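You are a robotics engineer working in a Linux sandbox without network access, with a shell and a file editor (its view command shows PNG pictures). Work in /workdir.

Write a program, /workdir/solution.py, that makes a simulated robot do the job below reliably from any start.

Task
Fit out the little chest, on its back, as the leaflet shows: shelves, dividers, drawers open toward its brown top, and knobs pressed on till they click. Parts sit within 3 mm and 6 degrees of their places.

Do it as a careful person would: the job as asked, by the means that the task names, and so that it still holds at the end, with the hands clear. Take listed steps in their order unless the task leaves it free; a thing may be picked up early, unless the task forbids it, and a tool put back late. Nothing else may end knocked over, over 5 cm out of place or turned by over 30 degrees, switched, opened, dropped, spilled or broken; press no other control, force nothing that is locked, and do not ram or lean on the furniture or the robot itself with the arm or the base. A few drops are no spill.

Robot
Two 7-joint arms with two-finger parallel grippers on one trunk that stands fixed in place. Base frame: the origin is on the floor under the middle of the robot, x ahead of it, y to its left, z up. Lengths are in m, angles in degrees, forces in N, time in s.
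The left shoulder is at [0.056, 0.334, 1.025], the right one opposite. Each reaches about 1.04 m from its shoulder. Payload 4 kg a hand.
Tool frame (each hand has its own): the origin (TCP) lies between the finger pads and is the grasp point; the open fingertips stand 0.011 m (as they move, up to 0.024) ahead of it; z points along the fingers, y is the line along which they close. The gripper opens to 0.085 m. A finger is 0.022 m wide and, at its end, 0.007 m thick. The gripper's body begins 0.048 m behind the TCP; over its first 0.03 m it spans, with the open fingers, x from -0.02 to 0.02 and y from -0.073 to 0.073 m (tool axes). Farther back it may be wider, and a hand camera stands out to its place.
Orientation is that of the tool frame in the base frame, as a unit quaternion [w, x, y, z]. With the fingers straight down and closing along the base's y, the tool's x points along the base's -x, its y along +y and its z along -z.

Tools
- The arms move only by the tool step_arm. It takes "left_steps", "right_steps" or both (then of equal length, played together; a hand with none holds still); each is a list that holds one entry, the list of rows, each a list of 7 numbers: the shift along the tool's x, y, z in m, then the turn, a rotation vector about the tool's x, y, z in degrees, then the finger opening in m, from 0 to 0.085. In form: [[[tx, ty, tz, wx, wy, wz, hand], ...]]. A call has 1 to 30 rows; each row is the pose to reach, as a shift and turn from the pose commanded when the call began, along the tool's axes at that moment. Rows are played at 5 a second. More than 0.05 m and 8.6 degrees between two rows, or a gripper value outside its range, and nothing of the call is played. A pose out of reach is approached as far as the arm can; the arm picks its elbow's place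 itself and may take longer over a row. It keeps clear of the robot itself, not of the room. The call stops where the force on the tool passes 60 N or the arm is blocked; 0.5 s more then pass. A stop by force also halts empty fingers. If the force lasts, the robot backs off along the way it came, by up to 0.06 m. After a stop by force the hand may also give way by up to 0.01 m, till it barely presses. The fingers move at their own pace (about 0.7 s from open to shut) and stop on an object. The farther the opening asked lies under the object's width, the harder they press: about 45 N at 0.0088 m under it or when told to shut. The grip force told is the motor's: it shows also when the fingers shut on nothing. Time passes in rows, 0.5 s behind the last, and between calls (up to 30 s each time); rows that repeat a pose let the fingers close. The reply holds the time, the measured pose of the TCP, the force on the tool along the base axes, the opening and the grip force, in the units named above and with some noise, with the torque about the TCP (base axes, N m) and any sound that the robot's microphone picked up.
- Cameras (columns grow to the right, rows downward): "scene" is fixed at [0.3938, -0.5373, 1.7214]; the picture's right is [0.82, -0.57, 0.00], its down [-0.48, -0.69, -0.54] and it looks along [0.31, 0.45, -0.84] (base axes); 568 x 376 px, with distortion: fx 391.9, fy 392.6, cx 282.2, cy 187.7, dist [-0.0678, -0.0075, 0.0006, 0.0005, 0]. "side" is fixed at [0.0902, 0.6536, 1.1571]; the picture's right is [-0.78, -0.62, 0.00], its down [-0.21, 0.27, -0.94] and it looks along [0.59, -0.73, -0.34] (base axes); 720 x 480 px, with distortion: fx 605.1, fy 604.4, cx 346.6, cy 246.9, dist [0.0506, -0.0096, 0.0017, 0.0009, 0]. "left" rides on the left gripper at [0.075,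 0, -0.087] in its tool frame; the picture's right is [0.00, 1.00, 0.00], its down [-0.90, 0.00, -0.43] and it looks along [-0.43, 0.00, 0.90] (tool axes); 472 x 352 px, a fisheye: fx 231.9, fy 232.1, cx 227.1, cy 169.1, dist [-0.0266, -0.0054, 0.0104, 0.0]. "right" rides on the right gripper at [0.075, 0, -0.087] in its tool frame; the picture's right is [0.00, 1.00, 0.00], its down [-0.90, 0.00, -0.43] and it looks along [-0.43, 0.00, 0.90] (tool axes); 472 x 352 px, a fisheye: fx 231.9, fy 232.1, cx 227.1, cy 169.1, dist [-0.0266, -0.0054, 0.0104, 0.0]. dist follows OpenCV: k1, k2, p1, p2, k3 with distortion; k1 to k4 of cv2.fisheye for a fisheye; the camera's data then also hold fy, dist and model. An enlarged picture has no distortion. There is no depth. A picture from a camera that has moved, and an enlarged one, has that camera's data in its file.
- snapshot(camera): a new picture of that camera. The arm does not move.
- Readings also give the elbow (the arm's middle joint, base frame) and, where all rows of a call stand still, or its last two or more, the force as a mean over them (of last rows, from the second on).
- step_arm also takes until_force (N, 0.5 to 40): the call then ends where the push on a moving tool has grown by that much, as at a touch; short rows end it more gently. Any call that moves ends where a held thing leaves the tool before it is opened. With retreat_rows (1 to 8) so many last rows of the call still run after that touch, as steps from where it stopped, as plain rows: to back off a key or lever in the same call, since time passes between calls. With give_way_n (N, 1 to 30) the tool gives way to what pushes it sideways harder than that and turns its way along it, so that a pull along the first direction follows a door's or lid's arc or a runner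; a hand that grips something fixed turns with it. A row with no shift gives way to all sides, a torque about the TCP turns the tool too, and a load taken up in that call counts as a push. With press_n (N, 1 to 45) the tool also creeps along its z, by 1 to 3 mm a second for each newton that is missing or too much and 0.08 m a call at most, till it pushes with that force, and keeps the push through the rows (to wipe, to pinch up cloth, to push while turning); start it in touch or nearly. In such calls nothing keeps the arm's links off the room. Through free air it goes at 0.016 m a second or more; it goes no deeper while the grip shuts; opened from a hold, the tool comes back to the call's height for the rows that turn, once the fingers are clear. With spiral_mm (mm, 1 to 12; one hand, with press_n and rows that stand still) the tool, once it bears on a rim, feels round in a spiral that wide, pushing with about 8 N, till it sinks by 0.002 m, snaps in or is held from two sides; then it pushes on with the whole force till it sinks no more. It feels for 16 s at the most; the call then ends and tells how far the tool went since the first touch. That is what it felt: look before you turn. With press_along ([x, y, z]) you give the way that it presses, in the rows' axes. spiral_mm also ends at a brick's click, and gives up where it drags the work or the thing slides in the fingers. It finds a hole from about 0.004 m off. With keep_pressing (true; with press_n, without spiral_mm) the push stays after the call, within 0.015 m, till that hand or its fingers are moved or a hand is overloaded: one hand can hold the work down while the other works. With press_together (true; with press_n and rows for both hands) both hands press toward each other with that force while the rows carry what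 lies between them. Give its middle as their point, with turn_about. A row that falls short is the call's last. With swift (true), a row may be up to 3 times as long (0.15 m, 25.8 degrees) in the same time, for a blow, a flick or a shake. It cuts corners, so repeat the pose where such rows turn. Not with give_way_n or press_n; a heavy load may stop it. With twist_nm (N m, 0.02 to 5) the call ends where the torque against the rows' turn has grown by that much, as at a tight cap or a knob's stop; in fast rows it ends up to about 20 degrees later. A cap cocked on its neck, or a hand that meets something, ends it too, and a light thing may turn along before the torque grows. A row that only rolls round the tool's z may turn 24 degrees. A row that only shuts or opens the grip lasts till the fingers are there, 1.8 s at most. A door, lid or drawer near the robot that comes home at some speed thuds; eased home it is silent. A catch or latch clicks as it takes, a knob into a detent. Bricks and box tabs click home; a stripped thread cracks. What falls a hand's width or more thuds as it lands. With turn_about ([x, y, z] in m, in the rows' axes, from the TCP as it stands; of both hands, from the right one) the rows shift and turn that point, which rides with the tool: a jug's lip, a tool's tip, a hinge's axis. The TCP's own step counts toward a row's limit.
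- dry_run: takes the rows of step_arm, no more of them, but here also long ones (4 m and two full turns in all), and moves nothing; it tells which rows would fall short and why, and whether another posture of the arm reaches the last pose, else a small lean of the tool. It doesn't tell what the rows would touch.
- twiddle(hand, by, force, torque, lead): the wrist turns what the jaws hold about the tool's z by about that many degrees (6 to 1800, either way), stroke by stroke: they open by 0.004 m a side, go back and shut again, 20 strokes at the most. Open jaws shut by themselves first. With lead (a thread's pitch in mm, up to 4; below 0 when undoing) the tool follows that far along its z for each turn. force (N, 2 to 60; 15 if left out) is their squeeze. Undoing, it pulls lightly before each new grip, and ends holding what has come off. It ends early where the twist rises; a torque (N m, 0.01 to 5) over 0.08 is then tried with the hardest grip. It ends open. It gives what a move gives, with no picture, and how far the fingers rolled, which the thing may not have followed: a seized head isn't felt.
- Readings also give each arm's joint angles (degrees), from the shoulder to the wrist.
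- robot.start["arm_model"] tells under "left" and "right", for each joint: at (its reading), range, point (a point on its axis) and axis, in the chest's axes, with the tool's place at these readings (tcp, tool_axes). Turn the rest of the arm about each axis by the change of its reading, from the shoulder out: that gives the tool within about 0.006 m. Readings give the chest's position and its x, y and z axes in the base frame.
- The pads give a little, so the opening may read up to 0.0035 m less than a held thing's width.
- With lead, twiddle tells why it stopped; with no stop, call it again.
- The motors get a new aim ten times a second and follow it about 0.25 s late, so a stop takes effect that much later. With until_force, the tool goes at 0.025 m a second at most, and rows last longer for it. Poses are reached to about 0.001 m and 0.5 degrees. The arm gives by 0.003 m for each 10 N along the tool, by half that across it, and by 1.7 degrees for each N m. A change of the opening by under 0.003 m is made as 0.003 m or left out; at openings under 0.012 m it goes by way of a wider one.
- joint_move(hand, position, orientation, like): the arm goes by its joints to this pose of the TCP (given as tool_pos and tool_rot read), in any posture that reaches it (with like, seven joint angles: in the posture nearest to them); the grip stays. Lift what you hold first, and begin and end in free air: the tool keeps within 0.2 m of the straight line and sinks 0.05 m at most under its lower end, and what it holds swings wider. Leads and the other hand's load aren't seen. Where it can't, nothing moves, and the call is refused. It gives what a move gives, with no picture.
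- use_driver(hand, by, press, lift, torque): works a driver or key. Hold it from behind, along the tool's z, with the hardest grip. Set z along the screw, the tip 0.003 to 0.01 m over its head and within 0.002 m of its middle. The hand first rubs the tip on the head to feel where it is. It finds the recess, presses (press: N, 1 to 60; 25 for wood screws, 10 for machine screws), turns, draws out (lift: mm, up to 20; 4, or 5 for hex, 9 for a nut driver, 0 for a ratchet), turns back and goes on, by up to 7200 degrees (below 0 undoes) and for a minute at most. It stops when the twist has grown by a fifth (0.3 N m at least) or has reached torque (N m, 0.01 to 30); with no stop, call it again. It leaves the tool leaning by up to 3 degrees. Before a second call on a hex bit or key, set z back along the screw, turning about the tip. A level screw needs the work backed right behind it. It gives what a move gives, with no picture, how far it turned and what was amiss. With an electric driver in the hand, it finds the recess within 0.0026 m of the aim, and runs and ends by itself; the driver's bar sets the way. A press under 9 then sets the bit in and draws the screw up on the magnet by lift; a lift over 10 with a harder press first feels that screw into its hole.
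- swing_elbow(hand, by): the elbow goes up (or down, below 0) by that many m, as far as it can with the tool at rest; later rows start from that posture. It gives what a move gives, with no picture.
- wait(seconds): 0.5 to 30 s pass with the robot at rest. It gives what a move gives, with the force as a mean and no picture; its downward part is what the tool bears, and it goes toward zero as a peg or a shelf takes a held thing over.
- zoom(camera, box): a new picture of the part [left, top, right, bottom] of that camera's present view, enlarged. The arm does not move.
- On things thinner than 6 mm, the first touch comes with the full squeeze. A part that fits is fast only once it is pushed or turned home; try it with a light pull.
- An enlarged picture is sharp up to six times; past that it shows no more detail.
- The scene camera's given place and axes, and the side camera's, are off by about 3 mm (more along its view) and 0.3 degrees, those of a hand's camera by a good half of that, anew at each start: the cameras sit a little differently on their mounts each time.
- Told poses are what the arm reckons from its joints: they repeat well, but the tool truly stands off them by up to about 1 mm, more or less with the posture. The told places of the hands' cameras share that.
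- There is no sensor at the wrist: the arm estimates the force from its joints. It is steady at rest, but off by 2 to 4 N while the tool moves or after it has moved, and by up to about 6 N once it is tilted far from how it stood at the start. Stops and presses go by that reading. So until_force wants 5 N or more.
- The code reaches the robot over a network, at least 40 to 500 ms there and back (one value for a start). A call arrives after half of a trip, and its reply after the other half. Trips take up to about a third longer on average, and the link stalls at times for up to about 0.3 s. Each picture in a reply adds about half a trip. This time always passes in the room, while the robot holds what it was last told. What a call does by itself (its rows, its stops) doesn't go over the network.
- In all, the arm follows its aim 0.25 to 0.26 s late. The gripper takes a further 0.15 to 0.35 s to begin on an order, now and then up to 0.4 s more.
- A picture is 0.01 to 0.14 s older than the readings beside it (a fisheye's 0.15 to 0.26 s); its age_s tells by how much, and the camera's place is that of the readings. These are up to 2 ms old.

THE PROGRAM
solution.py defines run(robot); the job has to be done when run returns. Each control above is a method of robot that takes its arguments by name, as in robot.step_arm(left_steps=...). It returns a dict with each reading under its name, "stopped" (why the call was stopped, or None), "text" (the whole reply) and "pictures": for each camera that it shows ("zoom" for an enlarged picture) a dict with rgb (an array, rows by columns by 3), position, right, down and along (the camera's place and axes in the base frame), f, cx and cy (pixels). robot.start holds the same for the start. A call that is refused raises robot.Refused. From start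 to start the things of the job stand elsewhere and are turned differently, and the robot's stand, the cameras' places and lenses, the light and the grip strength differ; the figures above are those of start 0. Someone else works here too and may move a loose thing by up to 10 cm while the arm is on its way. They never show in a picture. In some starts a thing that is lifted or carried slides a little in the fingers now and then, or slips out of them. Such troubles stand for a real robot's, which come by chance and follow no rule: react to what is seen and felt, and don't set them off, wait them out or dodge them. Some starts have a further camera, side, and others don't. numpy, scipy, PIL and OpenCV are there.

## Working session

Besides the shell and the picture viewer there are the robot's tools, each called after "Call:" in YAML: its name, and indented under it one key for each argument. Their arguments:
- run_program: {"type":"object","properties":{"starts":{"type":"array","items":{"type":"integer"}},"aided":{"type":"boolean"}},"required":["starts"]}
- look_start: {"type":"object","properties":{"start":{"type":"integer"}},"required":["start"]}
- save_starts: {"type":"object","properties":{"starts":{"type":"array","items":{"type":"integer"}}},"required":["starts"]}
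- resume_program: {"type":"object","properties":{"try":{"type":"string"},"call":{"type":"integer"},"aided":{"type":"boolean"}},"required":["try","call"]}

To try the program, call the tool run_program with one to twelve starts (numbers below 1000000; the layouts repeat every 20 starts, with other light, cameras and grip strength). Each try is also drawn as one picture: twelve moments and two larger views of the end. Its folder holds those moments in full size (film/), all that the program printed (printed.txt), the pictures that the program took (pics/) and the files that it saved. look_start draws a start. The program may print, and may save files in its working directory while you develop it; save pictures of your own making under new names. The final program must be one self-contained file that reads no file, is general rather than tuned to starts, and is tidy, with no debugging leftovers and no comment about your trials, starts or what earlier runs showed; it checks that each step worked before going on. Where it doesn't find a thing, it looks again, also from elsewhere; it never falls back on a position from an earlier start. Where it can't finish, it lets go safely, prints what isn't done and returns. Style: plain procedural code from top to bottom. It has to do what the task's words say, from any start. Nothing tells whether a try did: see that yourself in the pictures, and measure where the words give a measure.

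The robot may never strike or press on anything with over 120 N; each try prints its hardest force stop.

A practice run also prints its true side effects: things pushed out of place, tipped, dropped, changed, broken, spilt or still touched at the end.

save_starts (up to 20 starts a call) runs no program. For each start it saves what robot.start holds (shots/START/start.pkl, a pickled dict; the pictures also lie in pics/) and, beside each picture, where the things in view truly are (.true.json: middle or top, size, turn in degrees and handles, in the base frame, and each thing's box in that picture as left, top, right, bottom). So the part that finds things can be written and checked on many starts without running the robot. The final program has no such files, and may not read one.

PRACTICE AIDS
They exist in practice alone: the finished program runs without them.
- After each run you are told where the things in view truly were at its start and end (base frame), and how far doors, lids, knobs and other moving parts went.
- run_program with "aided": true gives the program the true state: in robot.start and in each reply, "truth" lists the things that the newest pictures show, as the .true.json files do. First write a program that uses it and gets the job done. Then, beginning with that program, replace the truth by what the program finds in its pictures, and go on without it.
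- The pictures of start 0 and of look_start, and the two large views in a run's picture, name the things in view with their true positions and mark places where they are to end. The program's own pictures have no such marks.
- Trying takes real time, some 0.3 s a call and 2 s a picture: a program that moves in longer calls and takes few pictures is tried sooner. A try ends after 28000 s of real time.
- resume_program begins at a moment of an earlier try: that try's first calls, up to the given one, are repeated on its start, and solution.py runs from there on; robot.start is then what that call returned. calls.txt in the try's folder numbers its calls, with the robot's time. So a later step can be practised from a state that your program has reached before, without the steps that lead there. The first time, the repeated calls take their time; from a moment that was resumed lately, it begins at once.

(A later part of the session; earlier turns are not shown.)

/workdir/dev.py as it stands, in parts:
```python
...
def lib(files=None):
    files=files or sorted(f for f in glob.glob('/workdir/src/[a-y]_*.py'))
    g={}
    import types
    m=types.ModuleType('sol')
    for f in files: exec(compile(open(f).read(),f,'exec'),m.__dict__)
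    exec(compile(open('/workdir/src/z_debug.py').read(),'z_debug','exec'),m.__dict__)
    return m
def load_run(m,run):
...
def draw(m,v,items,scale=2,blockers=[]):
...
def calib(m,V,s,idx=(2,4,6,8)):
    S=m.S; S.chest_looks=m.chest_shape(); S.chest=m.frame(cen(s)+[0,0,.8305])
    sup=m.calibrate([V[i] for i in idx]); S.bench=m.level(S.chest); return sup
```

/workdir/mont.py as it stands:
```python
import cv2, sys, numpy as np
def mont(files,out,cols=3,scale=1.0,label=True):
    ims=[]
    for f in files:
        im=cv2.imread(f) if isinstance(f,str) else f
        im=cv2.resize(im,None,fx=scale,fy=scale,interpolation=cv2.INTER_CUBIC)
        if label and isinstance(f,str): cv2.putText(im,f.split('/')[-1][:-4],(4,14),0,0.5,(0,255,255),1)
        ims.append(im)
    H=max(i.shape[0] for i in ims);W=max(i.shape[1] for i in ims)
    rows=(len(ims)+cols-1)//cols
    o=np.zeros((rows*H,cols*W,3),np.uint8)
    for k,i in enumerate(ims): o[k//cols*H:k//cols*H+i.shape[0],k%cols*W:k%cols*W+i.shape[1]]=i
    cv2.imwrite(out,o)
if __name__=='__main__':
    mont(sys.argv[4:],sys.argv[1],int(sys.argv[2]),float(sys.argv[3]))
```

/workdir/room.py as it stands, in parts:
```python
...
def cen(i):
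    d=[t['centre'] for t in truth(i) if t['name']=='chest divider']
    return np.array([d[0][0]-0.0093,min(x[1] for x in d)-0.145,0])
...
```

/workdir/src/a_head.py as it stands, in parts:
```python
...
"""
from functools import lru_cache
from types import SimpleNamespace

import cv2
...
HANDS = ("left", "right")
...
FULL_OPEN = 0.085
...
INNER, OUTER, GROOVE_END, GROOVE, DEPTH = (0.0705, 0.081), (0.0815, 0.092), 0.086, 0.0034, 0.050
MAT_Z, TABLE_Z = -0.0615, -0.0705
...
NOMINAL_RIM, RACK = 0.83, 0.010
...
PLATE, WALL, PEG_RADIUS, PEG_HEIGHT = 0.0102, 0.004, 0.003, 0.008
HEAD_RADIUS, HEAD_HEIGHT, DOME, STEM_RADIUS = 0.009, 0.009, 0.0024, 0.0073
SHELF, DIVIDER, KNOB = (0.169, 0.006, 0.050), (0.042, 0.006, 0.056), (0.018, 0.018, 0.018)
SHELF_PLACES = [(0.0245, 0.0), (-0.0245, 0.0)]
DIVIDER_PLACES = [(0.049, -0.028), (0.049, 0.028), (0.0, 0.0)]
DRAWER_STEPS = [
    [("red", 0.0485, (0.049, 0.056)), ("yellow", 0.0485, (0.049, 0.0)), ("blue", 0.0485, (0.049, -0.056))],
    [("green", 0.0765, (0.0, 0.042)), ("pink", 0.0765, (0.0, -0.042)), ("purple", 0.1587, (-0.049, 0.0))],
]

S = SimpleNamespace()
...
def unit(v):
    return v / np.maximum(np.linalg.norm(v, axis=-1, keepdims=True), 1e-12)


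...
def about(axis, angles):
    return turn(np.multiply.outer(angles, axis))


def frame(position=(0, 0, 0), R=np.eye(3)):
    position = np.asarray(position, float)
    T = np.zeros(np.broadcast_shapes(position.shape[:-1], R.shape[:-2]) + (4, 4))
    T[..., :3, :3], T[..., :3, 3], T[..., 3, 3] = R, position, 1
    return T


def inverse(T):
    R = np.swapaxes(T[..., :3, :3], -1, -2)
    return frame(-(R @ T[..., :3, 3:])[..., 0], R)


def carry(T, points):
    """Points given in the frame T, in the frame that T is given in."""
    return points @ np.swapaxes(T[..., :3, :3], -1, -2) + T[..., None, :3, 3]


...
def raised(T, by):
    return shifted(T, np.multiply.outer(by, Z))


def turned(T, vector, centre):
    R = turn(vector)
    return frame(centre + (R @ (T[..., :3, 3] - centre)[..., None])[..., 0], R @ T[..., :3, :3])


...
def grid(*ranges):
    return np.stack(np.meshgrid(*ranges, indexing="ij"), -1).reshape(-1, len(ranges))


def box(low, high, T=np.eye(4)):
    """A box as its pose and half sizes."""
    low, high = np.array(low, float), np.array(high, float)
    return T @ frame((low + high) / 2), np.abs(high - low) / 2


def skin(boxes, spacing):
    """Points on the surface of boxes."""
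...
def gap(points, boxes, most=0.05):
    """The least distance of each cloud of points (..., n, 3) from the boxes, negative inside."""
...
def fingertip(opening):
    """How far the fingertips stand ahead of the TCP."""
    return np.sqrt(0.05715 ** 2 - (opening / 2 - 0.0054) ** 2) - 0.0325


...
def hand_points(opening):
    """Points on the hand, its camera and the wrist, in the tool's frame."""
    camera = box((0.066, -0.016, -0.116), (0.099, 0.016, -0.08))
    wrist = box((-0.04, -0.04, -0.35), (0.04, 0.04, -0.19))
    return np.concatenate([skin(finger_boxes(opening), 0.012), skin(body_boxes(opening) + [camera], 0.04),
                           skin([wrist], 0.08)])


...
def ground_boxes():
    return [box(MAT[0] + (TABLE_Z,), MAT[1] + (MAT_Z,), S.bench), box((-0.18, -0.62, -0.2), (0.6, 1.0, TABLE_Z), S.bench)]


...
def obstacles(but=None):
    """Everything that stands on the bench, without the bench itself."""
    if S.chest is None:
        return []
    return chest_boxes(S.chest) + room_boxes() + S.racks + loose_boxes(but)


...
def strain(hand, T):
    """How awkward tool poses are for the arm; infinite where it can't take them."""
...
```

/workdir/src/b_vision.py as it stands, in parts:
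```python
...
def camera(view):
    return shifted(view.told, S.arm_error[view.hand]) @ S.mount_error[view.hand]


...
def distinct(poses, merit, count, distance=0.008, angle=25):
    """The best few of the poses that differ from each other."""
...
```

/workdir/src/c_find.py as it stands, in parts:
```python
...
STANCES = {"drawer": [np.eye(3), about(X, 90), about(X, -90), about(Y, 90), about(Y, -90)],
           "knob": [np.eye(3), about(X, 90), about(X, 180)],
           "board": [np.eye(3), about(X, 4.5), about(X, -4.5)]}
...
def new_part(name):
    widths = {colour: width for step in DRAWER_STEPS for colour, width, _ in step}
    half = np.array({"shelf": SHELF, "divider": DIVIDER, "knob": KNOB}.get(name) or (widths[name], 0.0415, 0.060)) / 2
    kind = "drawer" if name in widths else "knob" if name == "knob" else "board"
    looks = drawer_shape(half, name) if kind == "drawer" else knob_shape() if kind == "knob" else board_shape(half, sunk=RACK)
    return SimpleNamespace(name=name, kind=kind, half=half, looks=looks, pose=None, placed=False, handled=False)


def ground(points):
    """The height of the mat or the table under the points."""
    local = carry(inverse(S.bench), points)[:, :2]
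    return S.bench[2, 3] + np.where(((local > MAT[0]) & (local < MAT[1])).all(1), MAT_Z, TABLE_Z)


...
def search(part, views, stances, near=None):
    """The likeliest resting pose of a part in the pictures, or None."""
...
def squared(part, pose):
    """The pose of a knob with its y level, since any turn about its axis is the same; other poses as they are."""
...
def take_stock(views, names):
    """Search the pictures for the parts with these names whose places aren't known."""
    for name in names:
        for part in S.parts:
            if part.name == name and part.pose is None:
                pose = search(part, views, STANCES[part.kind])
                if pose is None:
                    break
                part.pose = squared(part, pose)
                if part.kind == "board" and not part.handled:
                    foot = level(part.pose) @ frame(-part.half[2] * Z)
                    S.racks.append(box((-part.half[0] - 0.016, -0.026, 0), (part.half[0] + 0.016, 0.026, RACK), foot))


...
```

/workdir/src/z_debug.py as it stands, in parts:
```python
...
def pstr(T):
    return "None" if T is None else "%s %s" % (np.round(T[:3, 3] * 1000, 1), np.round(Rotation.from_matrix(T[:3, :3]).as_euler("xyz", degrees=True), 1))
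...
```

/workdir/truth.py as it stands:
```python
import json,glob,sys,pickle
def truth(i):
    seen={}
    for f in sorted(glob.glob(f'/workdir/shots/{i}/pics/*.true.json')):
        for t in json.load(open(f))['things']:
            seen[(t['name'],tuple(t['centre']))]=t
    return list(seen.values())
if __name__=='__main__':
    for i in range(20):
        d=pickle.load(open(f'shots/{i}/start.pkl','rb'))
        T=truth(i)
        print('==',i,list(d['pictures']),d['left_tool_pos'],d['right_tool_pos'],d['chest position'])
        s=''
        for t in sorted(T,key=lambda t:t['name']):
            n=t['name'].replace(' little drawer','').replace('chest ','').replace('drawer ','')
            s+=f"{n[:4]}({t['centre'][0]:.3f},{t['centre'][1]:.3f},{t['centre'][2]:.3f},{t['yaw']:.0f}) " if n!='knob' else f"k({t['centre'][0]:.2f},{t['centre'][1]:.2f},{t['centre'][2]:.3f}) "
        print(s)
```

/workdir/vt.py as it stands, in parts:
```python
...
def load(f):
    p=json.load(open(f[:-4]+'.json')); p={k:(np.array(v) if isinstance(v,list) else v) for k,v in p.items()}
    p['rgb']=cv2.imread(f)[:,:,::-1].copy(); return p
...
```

```bash
cd /workdir && ls runs/006_start16/pics runs/002_start0/pics | head -80; cat runs/006_start16/solution.py | tail -60
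```

```text
runs/002_start0/pics:
000_left.json
000_left.png
000_right.json
000_right.png
000_scene.json
000_scene.png
000_side.json
000_side.png
001_zoom.json
001_zoom.png
005_left.json
005_left.png
006_zoom.json
006_zoom.png
007_zoom.json
007_zoom.png
008_zoom.json
008_zoom.png
009_zoom.json
009_zoom.png
011_left.json
011_left.png
012_zoom.json
012_zoom.png
015_left.json
015_left.png
016_zoom.json
016_zoom.png
018_right.json
018_right.png
019_zoom.json
019_zoom.png

runs/006_start16/pics:
000_left.json
000_left.png
000_right.json
000_right.png
000_scene.json
000_scene.png
000_side.json
000_side.png
004_zoom.json
004_zoom.png
006_zoom.json
006_zoom.png
011_zoom.json
011_zoom.png
014_zoom.json
014_zoom.png
016_zoom.json
016_zoom.png
019_zoom.json
019_zoom.png
023_zoom.json
023_zoom.png
025_zoom.json
025_zoom.png
028_zoom.json
028_zoom.png
030_zoom.json
030_zoom.png
033_zoom.json
033_zoom.png
035_zoom.json
035_zoom.png
038_zoom.json
038_zoom.png
040_zoom.json
040_zoom.png
043_zoom.json
043_zoom.png
045_zoom.json
045_zoom.png
048_zoom.json
048_zoom.png
051_zoom.json
051_zoom.png
053_zoom.json

def look(hands, point, radius, distance, toward=Z, roll=None):
    """Go and take a picture of the point's surroundings; None if no hand can."""
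    for scale in (1.0, 1.3, 1.7):
        found = lookout([hand for hand in hands if not S.load[hand]], point, distance * scale, toward, roll)
        if found:
            travel(*found, opening=FULL_OPEN, rest=2)
            return picture(found[0], ball(point, radius))
    return None


# ---- development aids
import pickle, time
np.set_printoptions(suppress=True, linewidth=220)
VIEWS = []
CPU = [time.process_time()]
def log(*a):
    print("[%6.1f c%5.1f]" % (S.reading.get("time", 0) if hasattr(S, "reading") else 0, time.process_time() - CPU[0]), *a, flush=True)
def pstr(T):
    return "None" if T is None else "%s %s" % (np.round(T[:3, 3] * 1000, 1), np.round(Rotation.from_matrix(T[:3, :3]).as_euler("xyz", degrees=True), 1))
def log_move(hand, aim, n, touching, options):
    r = S.reading; T = tool(hand)
    extra = [l for l in r["text"].split("\n") if not l.startswith(("left_", "right_", "time", "chest", "left joints", "right joints", "stops so"))]
    q = r[hand + "_joint angles"]
    log("   .", hand[0], "n%d" % n, np.round(T[:3, 3], 3), "err", np.round((T[:3, 3] - aim[:3, 3]) * 1000, 1), "%.1f" % apart(T, aim)[1], "F", r[hand + "_force"],
        "w%.1f" % (1000 * r[hand + "_grip_width"]), "q", [int(q[i]) for i in (2, 3, 4, 5, 6)], "ey%.2f" % r[hand + "_elbow"][1], "T" if touching else "", options or "", extra or "")
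def log_view(view):
    view.n = len(VIEWS)
    VIEWS.append(dict({k: v for k, v in vars(view).items() if k not in ("maps", "rgb")}))
    log("   . view", view.n, view.hand, "f%.0f" % view.f)
    with open("views.pkl", "wb") as f:
        pickle.dump(dict(views=VIEWS, mount=S.mount, shoulder=S.shoulder, mount_error=S.mount_error, balance=S.balance, chest=S.chest), f)
def run(robot):
    wake(robot)
    T=robot.start['truth']; T=T['things'] if isinstance(T,dict) else T
    d=[t['centre'] for t in T if t['name']=='chest divider']
    C=frame((d[0][0]-0.0093,min(x[1] for x in d)-0.145,0.8305))
    at=lambda *p: carry(C,np.array([p]))[0]
    look(['right'],np.array([0.66,-0.30,0.78]),0.27,0.42,unit(np.array([-.3,0,1])))
    look(['left'],np.array([0.63,0.0,0.80]),0.24,0.40,unit(np.array([-.3,0.1,1])))
    S.chest=S.bench=C
    look(['left'],at(0,0,-.01),0.13,0.27,roll=130)
    look(['left'],at(0,0.27,-.05),0.2,0.34,unit(np.array([-.1,-.35,1])))
    look(['left'],at(0,0,-.01),0.13,0.27,roll=-20)
    look(['left'],at(0,0.27,-.05),0.2,0.34,unit(np.array([-.3,.3,1])))
    look(['right'],at(0,0,-.01),0.13,0.27,roll=-130)
    look(['right'],at(0.05,-0.3,-.05),0.26,0.40,unit(np.array([0,.3,1])))
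    look(['right'],at(0,0,-.01),0.13,0.27,roll=20)
    look(['right'],at(0.05,-0.33,-.05),0.26,0.40,unit(np.array([-.15,-.25,1])))
    for t in T:
        if 'little' in t['name']:
            S.parts.append(SimpleNamespace(kind='drawer',half=np.array(t['size'])/2,pose=frame(t['centre'],about(Z,t['yaw']))))
    for t in T:
        p=np.array(t['centre']); h=['left' if p[1]>C[1,3] else 'right']
        if 'little' in t['name']:
            y=about(Z,t['yaw'])@Y
            for s in (1,-1):
                log(t['name'],s); look(h,p,max(t['size'])/2+0.04,0.2+t['size'][0]/2,unit(Z+0.7*s*y))
        if 'knob' in t['name'] and (t['tilt'] or p[2]<0.775 or p[1]<C[1,3]):
            log('knob'); look(h,p,0.04,0.19,unit(Z-0.4*X))
```

```bash
cd /workdir && cat > v/rack.py <<'E'
import sys; sys.path.insert(0,'/workdir')
from dev import *
m=lib(); S=m.S; X,Y,Z=np.eye(3)
ims=[]
for run,s in (('006_start16',16),('006_start12',12)):
    V,d=load_run(m,run); calib(m,V,s)
    T=truth(s)
    for i in (3,5):
        v=V[i]; sc=2
        im=cv2.resize(v.rgb[:,:,::-1],None,fx=sc,fy=sc,interpolation=cv2.INTER_CUBIC)
        for t in T:
            if 'chest' in t['name']:
                p=m.new_part(t['name'].split()[1]); R=m.about(Z,t['yaw']+(90 if p.name=='divider' else 0))
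                P=m.frame(t['centre'],R)
                Q=m.carry(P,np.array([[a*(p.half[0]+.016),b*.026,m.RACK-p.half[2]] for a,b in((1,1),(1,-1),(-1,-1),(-1,1))]))
                L=m.carry(m.inverse(m.camera(v)),Q); u=(L[:,:2]/L[:,2:]*v.f+v.centre+.5)*sc-.5
                cv2.polylines(im,[np.round(u*16).astype(np.int32)],True,(0,0,255),1,cv2.LINE_AA,4)
        ims.append(im)
mont(ims,'v/a.png',2)
E
python3 v/rack.py
```

```text
(no output)
```

View /workdir/v/a.png

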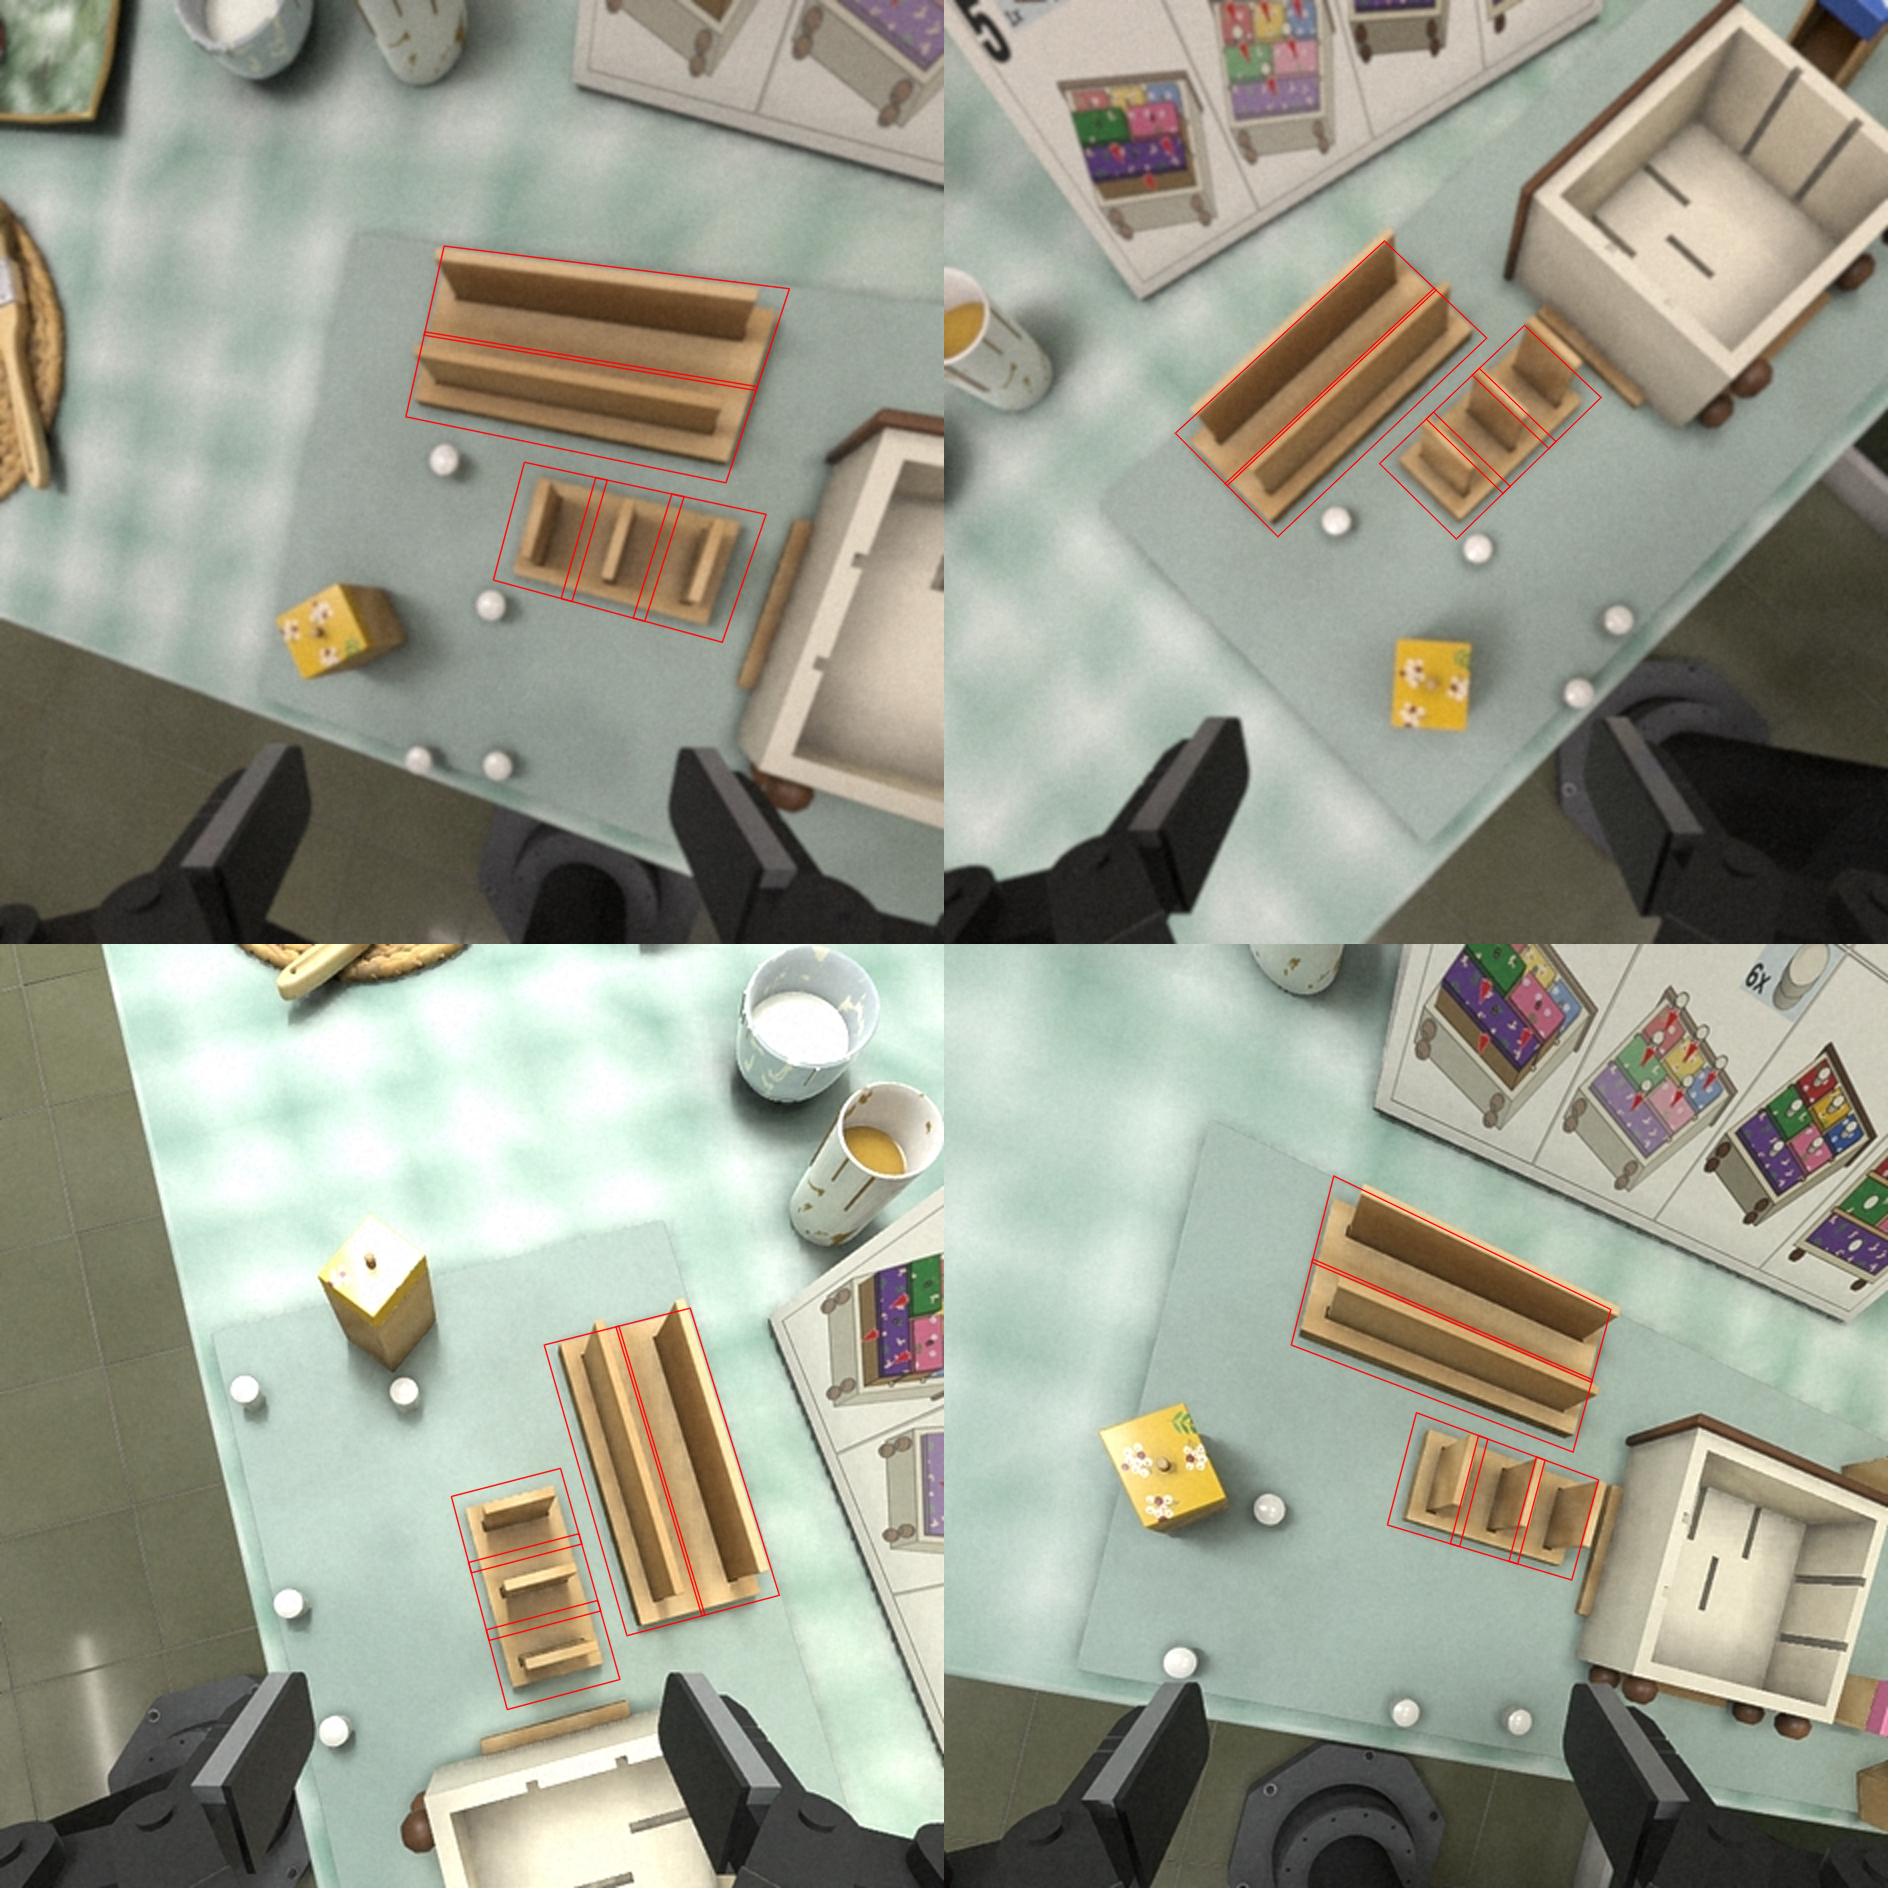

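```bash
cd /workdir && cp src/d_plan.py v/d_plan_old.py && cat > src/d_plan.py <<'E'


# ---------------------------------------------------------------- choosing how to hold a part

TILTS = (-35, -25, -16, -8, 0, 8, 16, 25, 35, 45)
HOVER, SLACK = 0.02, 0.007


def tool_frame(tip, closing, back, width):
    """The tool's pose with its fingertips' middle at a point, closing along one direction and reaching in from another."""
    return frame(tip + back * fingertip(width), np.c_[np.cross(closing, -back), closing, -back])


def side_grasps(part):
    """Grasps across a board or a drawer, from each of its sides, with the fingers tilted more or less."""
    ways = []
    for closing, quarter, tilt in product((X, -X, Y, -Y), range(0, 360, 90), TILTS):
        width = 2 * np.abs(closing) @ part.half
        if width > 0.08:
            continue
        out, along, back = about(closing, quarter + np.array([0, 90, tilt])) @ Z
        deep, long = np.abs([out, along]) @ part.half
        thin = min(deep, long) if tilt == 45 else deep
        room = 2 * thin - min(0.007, thin) - 0.001 - 0.011 * abs(np.sin(np.radians(tilt)))
        bite = min(0.008, room / np.cos(np.radians(tilt)))
        shifts = [0, -0.4 * long, 0.4 * long] if long > 0.05 or part.name == "divider" else [0]
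        by_edges = part.kind == "board" and width > 0.01
        rolls = (0, -5, 5, -9, 9, -13, 13) if part.kind == "board" and quarter == 0 and not by_edges else (0,)
        for shift, roll in product([long - min(0.007, long)] if tilt == 45 else shifts, rolls):
            anchor = out * (deep - min(0.007, deep)) + along * shift
            pose = tool_frame(anchor - back * bite, closing, back, width)
            cost = (tilt / 30) ** 2 + (roll / 7) ** 2 + 0.8 * (shift != 0) + 2 * (width > 0.07) + 3 * (quarter != 0)
            ways.append((turned(pose, roll * X, anchor), pose, width, cost, by_edges))
    return ways


def peg_grasps(part):
    """Grasps on a drawer's peg, for one that stands too far off for any other."""
    ways = []
    for yaw, tilt in product(range(0, 360, 20), (-45, -35, -25, 25, 35, 45)):
        closing = about(Z, yaw) @ Y
        back = about(closing, tilt) @ Z
        tip = (part.half[2] + 0.0008) * Z + 0.0015 * unit(back * (1, 1, 0)) + 0.011 * unit(Z - back * back[2])
        pose = tool_frame(tip, closing, back, 2 * PEG_RADIUS)
        ways.append((pose, pose, 2 * PEG_RADIUS, 6.0, True))
    return ways


def knob_grasps():
    """Grasps across a knob's head, and by its ends for one that lies hemmed in."""
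    sides = [(Y, about(Y, quarter + tilt) @ Z, (tilt / 30) ** 2 + 3 * (quarter != 0)) for quarter, tilt in product(range(0, 360, 90), TILTS)]
    ways = []
    for closing, back, cost in sides + [(Z, X, 5.0), (-Z, X, 5.0)]:
        for bite, shift, extra in ((0.004, 0, 0), (0.004, 0.005, 2), (0.004, -0.005, 2), (-0.001, 0, 4)):
            if bite > 0 or back[2] > 0.95:
                pose = tool_frame(np.cross(closing, back) * shift - back * bite, closing, back, 2 * HEAD_RADIUS)
                ways.append((pose, pose, 2 * HEAD_RADIUS, cost + extra, closing is not Y))
    return ways


@lru_cache(None)
def grasps(name):
    """Ways to hold a part, in its frame: the tool's pose as it grips and once the part is free, the width, a cost,
    and whether the grasp only serves to move the part about."""
    part = next(part for part in S.parts if part.name == name)
    ways = knob_grasps() if part.kind == "knob" else side_grasps(part) + (peg_grasps(part) if part.kind == "drawer" else [])
    gripping, carrying, width, cost, makeshift = map(np.array, zip(*ways))
    return SimpleNamespace(gripping=gripping, carrying=carrying, width=width, cost=cost, makeshift=makeshift)


def clearance(poses, openings, boxes, most=0.008):
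    """How far the hand stays from the boxes at each pose."""
    room = np.zeros(len(poses))
    for opening in np.unique(openings):
        for chunk in np.array_split(np.flatnonzero(openings == opening), 1 + len(poses) // 500):
            room[chunk] = gap(carry(poses[chunk], hand_points(opening)), boxes, most)
    return room


def open_for(width):
    return np.minimum(width + 2 * SLACK, FULL_OPEN)


def entry_height(part):
    """How far above its place a part first meets the chest or the peg."""
    return {"knob": PEG_HEIGHT, "divider": DIVIDER[2]}.get(part.name, DEPTH)


def taking_cost(hand, part, poses, tools, widths):
    """The cost of each grasp (columns) on the part at each of the poses (rows), for taking it up or setting it down."""
    tools, widths = poses[:, None] @ tools, np.broadcast_to(widths, (len(poses), len(widths)))
    cost = strain(hand, raised(tools, 0.012)) + np.where(np.abs(tools[..., 2, 1]) < 0.42, (tools[..., 2, 1] / 0.25) ** 2, np.inf)
    able = np.isfinite(cost)
    floor = clearance(tools[able], widths[able], ground_boxes())
    cost[able] += np.where(floor > 0.0002, 0, np.inf)
    able = np.isfinite(cost)
    room = np.minimum(*(clearance(raised(tools[able], up), open_for(widths[able]), obstacles(part)) for up in (0, 0.025)))
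    cost[able] += np.where(room > 0.001, ((0.008 - room) / 0.004) ** 2, np.inf)
    return cost


def spare_height(part, tools, widths):
    """How far above its place the fingers have to let the part go, to keep clear of its neighbours."""
    spare = np.full(len(tools), np.inf)
    for height in np.arange(0, {"divider": 0.0021, "knob": 0.0001}.get(part.name, 0.031), 0.002):
        left = np.flatnonzero(np.isinf(spare))
        spare[left[clearance(raised(tools[left], height), widths[left] + SLACK, obstacles(part)) > 0.0015]] = height
    return spare


def fitting_cost(hand, part, goals, ways):
    """The cost of each grasp (columns) for fitting the part at each of the goals (rows)."""
    tools = goals[:, None] @ ways.carrying
    cost = np.maximum(strain(hand, tools), strain(hand, raised(tools, entry_height(part) + HOVER)))
    eye = (tools @ S.mount[hand])[..., :3, 3] - raised(goals, part.half[2])[:, None, :3, 3]
    cost += (np.maximum(np.degrees(np.arccos(unit(eye)[..., 2])) - 45, 0) / 8) ** 2 + np.where(ways.makeshift, np.inf, 0)
    cost += np.where(tools[..., 2, 2] < -0.8, 0, np.inf)
    able = np.isfinite(cost)
    cost[able] += spare_height(part, tools[able], np.broadcast_to(ways.width, cost.shape)[able]) / 0.015
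    return cost


def alike_poses(part, pose):
    """The poses in which the part looks the same."""
    return pose @ frame(R=about(Z, np.arange(0, 360, {"knob": 15, "board": 180, "drawer": 360}[part.kind])))


def resting_places(part):
    """Poses in which the part could be set down on free spots of the mat."""
    spots = carry(S.bench, grid(np.arange(-0.11, 0.13, 0.02), np.arange(-0.38, 0.39, 0.02), [MAT_Z + 0.008]))
    room = gap(spots[:, None], obstacles(part), 0.1) - 0.1 * np.abs(spots[:, 0] - 0.55)
    places = []
    for side in (-1, 1):
        mine = side * (spots[:, 1] - S.bench[1, 3]) > 0
        for spot in distinct(frame(spots[mine]), room[mine], 3, 0.07):
            for R in STANCES[part.kind][:1 if part.kind == "board" else None]:
                middle = spot[:3, 3] + (np.abs(R[2]) @ part.half - 0.008) * Z
                places += list(frame(middle, about(Z, np.arange(0, 360, 30)) @ R))
    places = np.array(places)
    points = carry(places, skin([(np.eye(4), part.half)], 0.012))
    on_mat = np.ptp(ground(points.reshape(-1, 3)).reshape(len(places), -1), axis=1) == 0
    return places[on_mat & (gap(points, obstacles(part)) > 0.012)]


def plan(part, seats):
    """The hand, the grasp and the target for a part's next move: a seat, or else a spot on the mat from which it goes better."""
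    ways, sources = grasps(part.name), alike_poses(part, part.pose)
    goals = np.concatenate([alike_poses(part, seat.pose) for seat in seats])
    take = {hand: taking_cost(hand, part, sources, ways.gripping, ways.width) + ways.cost for hand in HANDS}
    targets, ending = goals, {hand: fitting_cost(hand, part, goals, ways) for hand in HANDS}
    if min((take[hand].min(0) + ending[hand]).min() for hand in HANDS) > 12:
        places = resting_places(part)
        there = {hand: taking_cost(hand, part, places, ways.carrying, ways.width) for hand in HANDS}
        onward = dict(ending)
        for _ in range(3):
            rest = np.min([(there[hand] + ways.cost + onward[hand].min(0)).min(1) for hand in HANDS], 0)
            onward = {hand: np.r_[ending[hand], there[hand] + rest[:, None] + 5] for hand in HANDS}
        targets, ending = np.r_[goals, places], onward
    totals = np.array([take[hand].min(0) + ending[hand] for hand in HANDS])
    if not np.isfinite(totals.min()):
        return None
    h, target, way = np.unravel_index(totals.argmin(), totals.shape)
    return SimpleNamespace(hand=HANDS[h], source=sources[take[HANDS[h]][:, way].argmin()], gripping=ways.gripping[way],
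                           carrying=ways.carrying[way], width=ways.width[way], target=targets[target], cost=totals.min(),
                           seat=seats[target // len(sources)] if target < len(goals) else None)


def leaflet():
    """The seats in the chest, in the order in which they are to be filled."""
    across = about(Z, -90)
    seats = [("shelf", frame((*place, -SHELF[2] / 2), across)) for place in SHELF_PLACES]
    seats += [("divider", frame((*place, -DIVIDER[2] / 2))) for place in DIVIDER_PLACES]
    drawers = [(colour, frame((*place, DRAWER_HEIGHT / 2 - DEPTH), across)) for colour, _, place in DRAWERS]
    seats += drawers + [("knob", raised(pose, (DRAWER_HEIGHT + KNOB[2]) / 2)) for _, pose in drawers]
    return [SimpleNamespace(name=name, pose=S.chest @ pose, part=None) for name, pose in seats]
E
python3 - <<'E'
import re
p='/workdir/src/a_head.py'; s=open(p).read()
s=s.replace("from functools import lru_cache\n","from functools import lru_cache\nfrom itertools import product\n")
s=s.replace('''DRAWER_STEPS = [
    [("red", 0.0485, (0.049, 0.056)), ("yellow", 0.0485, (0.049, 0.0)), ("blue", 0.0485, (0.049, -0.056))],
    [("green", 0.0765, (0.0, 0.042)), ("pink", 0.0765, (0.0, -0.042)), ("purple", 0.1587, (-0.049, 0.0))],
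]
''','''DRAWER_DEPTH, DRAWER_HEIGHT = 0.0415, 0.060
DRAWERS = [("red", 0.0485, (0.049, 0.056)), ("yellow", 0.0485, (0.049, 0.0)), ("blue", 0.0485, (0.049, -0.056)),
           ("green", 0.0765, (0.0, 0.042)), ("pink", 0.0765, (0.0, -0.042)), ("purple", 0.1587, (-0.049, 0.0))]
''')
open(p,'w').write(s)
p='/workdir/src/c_find.py'; s=open(p).read()
s=s.replace("widths = {colour: width for step in DRAWER_STEPS for colour, width, _ in step}","widths = {colour: width for colour, width, _ in DRAWERS}")
s=s.replace("(widths[name], 0.0415, 0.060)","(widths[name], DRAWER_DEPTH, DRAWER_HEIGHT)")
s=s.replace("box((-part.half[0] - 0.016, -0.026, 0), (part.half[0] + 0.016, 0.026, RACK), foot)","box((-part.half[0] - 0.009, -0.017, 0), (part.half[0] + 0.009, 0.017, RACK), foot)")
open(p,'w').write(s)
E
cat > plantest.py <<'E'
from dev import *
m=lib(); S=m.S; X,Y,Z=np.eye(3)
V,d=load_run(m,'006_start16')
for s in map(int,sys.argv[1:]):
    st=pickle.load(open(f'shots/{s}/start.pkl','rb')); T=truth(s)
    S.shoulder={h:np.array(st['chest position'])+st['arm_model'][h]['point'][1] for h in m.HANDS}
    S.chest=S.bench=m.frame(cen(s)+[0,0,.8305]); S.parts=[]; S.racks=[]
    for t in T:
        name=t['name'].split()[0] if 'little' in t['name'] else t['name'].split()[1]
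        p=m.new_part(name); R=m.about(Z,t['yaw']+(90 if name=='divider' else 0))
        if t['tilt']>60: R=R@m.about(X,90)
        p.pose=m.squared(p,m.frame(np.array(t['centre'])-R[:,2]*.004*(p.kind=='drawer'),R)); S.parts.append(p)
        if p.kind=='board': S.racks.append(m.box((-p.half[0]-.009,-.017,0),(p.half[0]+.009,.017,m.RACK),p.pose@m.frame(-p.half[2]*Z)))
    seats=m.leaflet()
    out=[]; t0=time.time(); used=set()
    for name in [x.name for x in seats]:
        c=[p for p in S.parts if p.name==name and not p.placed]
        if not c: continue
        free=[x for x in seats if x.name==name and x.part is None]
        part=min(c,key=lambda p:p.pose[1,3]+p.pose[0,3])
        txt=name[:3]+':'
        for k in range(4):
            pl=m.plan(part,free)
            if pl is None: txt+='NONE!!'; break
            g=pl.source@pl.gripping; e=pl.target@pl.carrying
            txt+='%s%.0f/t%.0f,%.0f'%(pl.hand[0],pl.cost,np.degrees(np.arccos(min(1,-g[2,2]))),np.degrees(np.arccos(min(1,-e[2,2]))))
            if pl.seat: break
            part.pose=m.squared(part,pl.target); txt+='>>'
        seat=pl.seat if pl and pl.seat else free[0]
        part.pose=seat.pose; seat.part=part; part.placed=True
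        if pl is None or k or pl.cost>4: out.append(txt)
    print(s,np.round(cen(s)[:2],2),'%.0fs'%(time.time()-t0),' '.join(out),flush=True)
E
(python3 plantest.py 0 1 2 3 4 5 6 7 8 9 > v/p1.txt & python3 plantest.py 10 11 12 13 14 15 16 17 18 19 > v/p2.txt; wait); cat v/p1.txt v/p2.txt
```

```text
0 [0.68 0.  ] 9s she:l6/t21,16 red:r7/t16,16>>l1/t8,8 pur:r15/t35,35>>r1/t0,0
1 [ 0.68 -0.05] 6s she:l5/t26,25 pur:r10/t25,25>>r1/t0,0
2 [0.63 0.05] 8s pur:r13/t25,25>>r1/t0,0
3 [ 0.58 -0.05] 9s 
4 [0.68 0.  ] 5s she:l4/t18,16
5 [0.63 0.05] 14s gre:r24/t0,0>>l13/t65,25>>l1/t0,0 pur:l13/t25,25>>r1/t0,0 kno:l5/t8,8
6 [0.58 0.  ] 9s 
7 [0.68 0.1 ] 4s red:r5/t35,35 gre:r5/t25,25 pur:r6/t35,35
8 [0.63 0.1 ] 7s red:r5/t35,35
9 [ 0.68 -0.05] 5s she:l5/t26,25
10 [0.63 0.05] 16s red:r19/t0,0>>l11/t55,35>>l0/t0,0 pur:r7/t16,16>>r1/t0,0
11 [0.68 0.05] 5s red:r10/t25,25 pur:r4/t25,25
12 [0.63 0.  ] 8s pur:r5/t25,25 kno:NONE!!
13 [ 0.58 -0.1 ] 8s 
14 [0.63 0.1 ] 8s pur:r14/t25,25>>l1/t0,0
15 [ 0.63 -0.05] 10s red:r6/t8,8>>l1/t8,8 kno:l7/t25,25
16 [ 0.58 -0.1 ] 15s red:r19/t0,0>>r10/t65,25>>r1/t0,0
17 [ 0.63 -0.1 ] 9s pur:r13/t25,25>>r1/t0,0
18 [0.68 0.  ] 5s she:l4/t18,16 red:r6/t35,35
19 [ 0.68 -0.1 ] 5s she:l6/t26,25
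```

```bash
cd /workdir && cat > v/k12.py <<'E'
import sys; sys.path.insert(0,'/workdir')
from dev import *
m=lib(); S=m.S; X,Y,Z=np.eye(3)
V,d=load_run(m,'006_start12'); calib(m,V,12)
p=m.new_part('knob'); S.parts=[p]
c=np.array([.699,-.43,.769])
ims=[]
for i,v in enumerate(V):
    L=m.carry(m.inverse(m.camera(v)),c[None])[0]; u=L[:2]/L[2]*v.f+v.centre
    if v.f>600 and (u>100).all() and (u<370).all():
        pose=m.search(p,[v],m.STANCES['knob'],(c,.03)); p.pose=m.squared(p,pose); print(i,m.pstr(p.pose),m.carry(m.inverse(S.bench),p.pose[None,:3,3]))
        im=m_im=draw(m,v,[(p.looks,p.pose)],2)
        Q=m.carry(S.bench,np.array([[.03,-.42,m.MAT_Z],[.11,-.42,m.MAT_Z]]))
        L=m.carry(m.inverse(m.camera(v)),Q); u=(L[:,:2]/L[:,2:]*v.f+v.centre+.5)*2-.5
        cv2.polylines(im,[np.round(u*16).astype(np.int32)],True,(0,0,255),1,cv2.LINE_AA,4); ims.append(im)
mont(ims,'v/a.png',2)
print(m.plan(p,[m.leaflet()[-1]]))
E
python3 v/k12.py
```

```text
22 [ 698.1 -430.5  770.8] [180.   88.5  98.2] [[ 0.06647436 -0.43059983 -0.05797872]]
None
```

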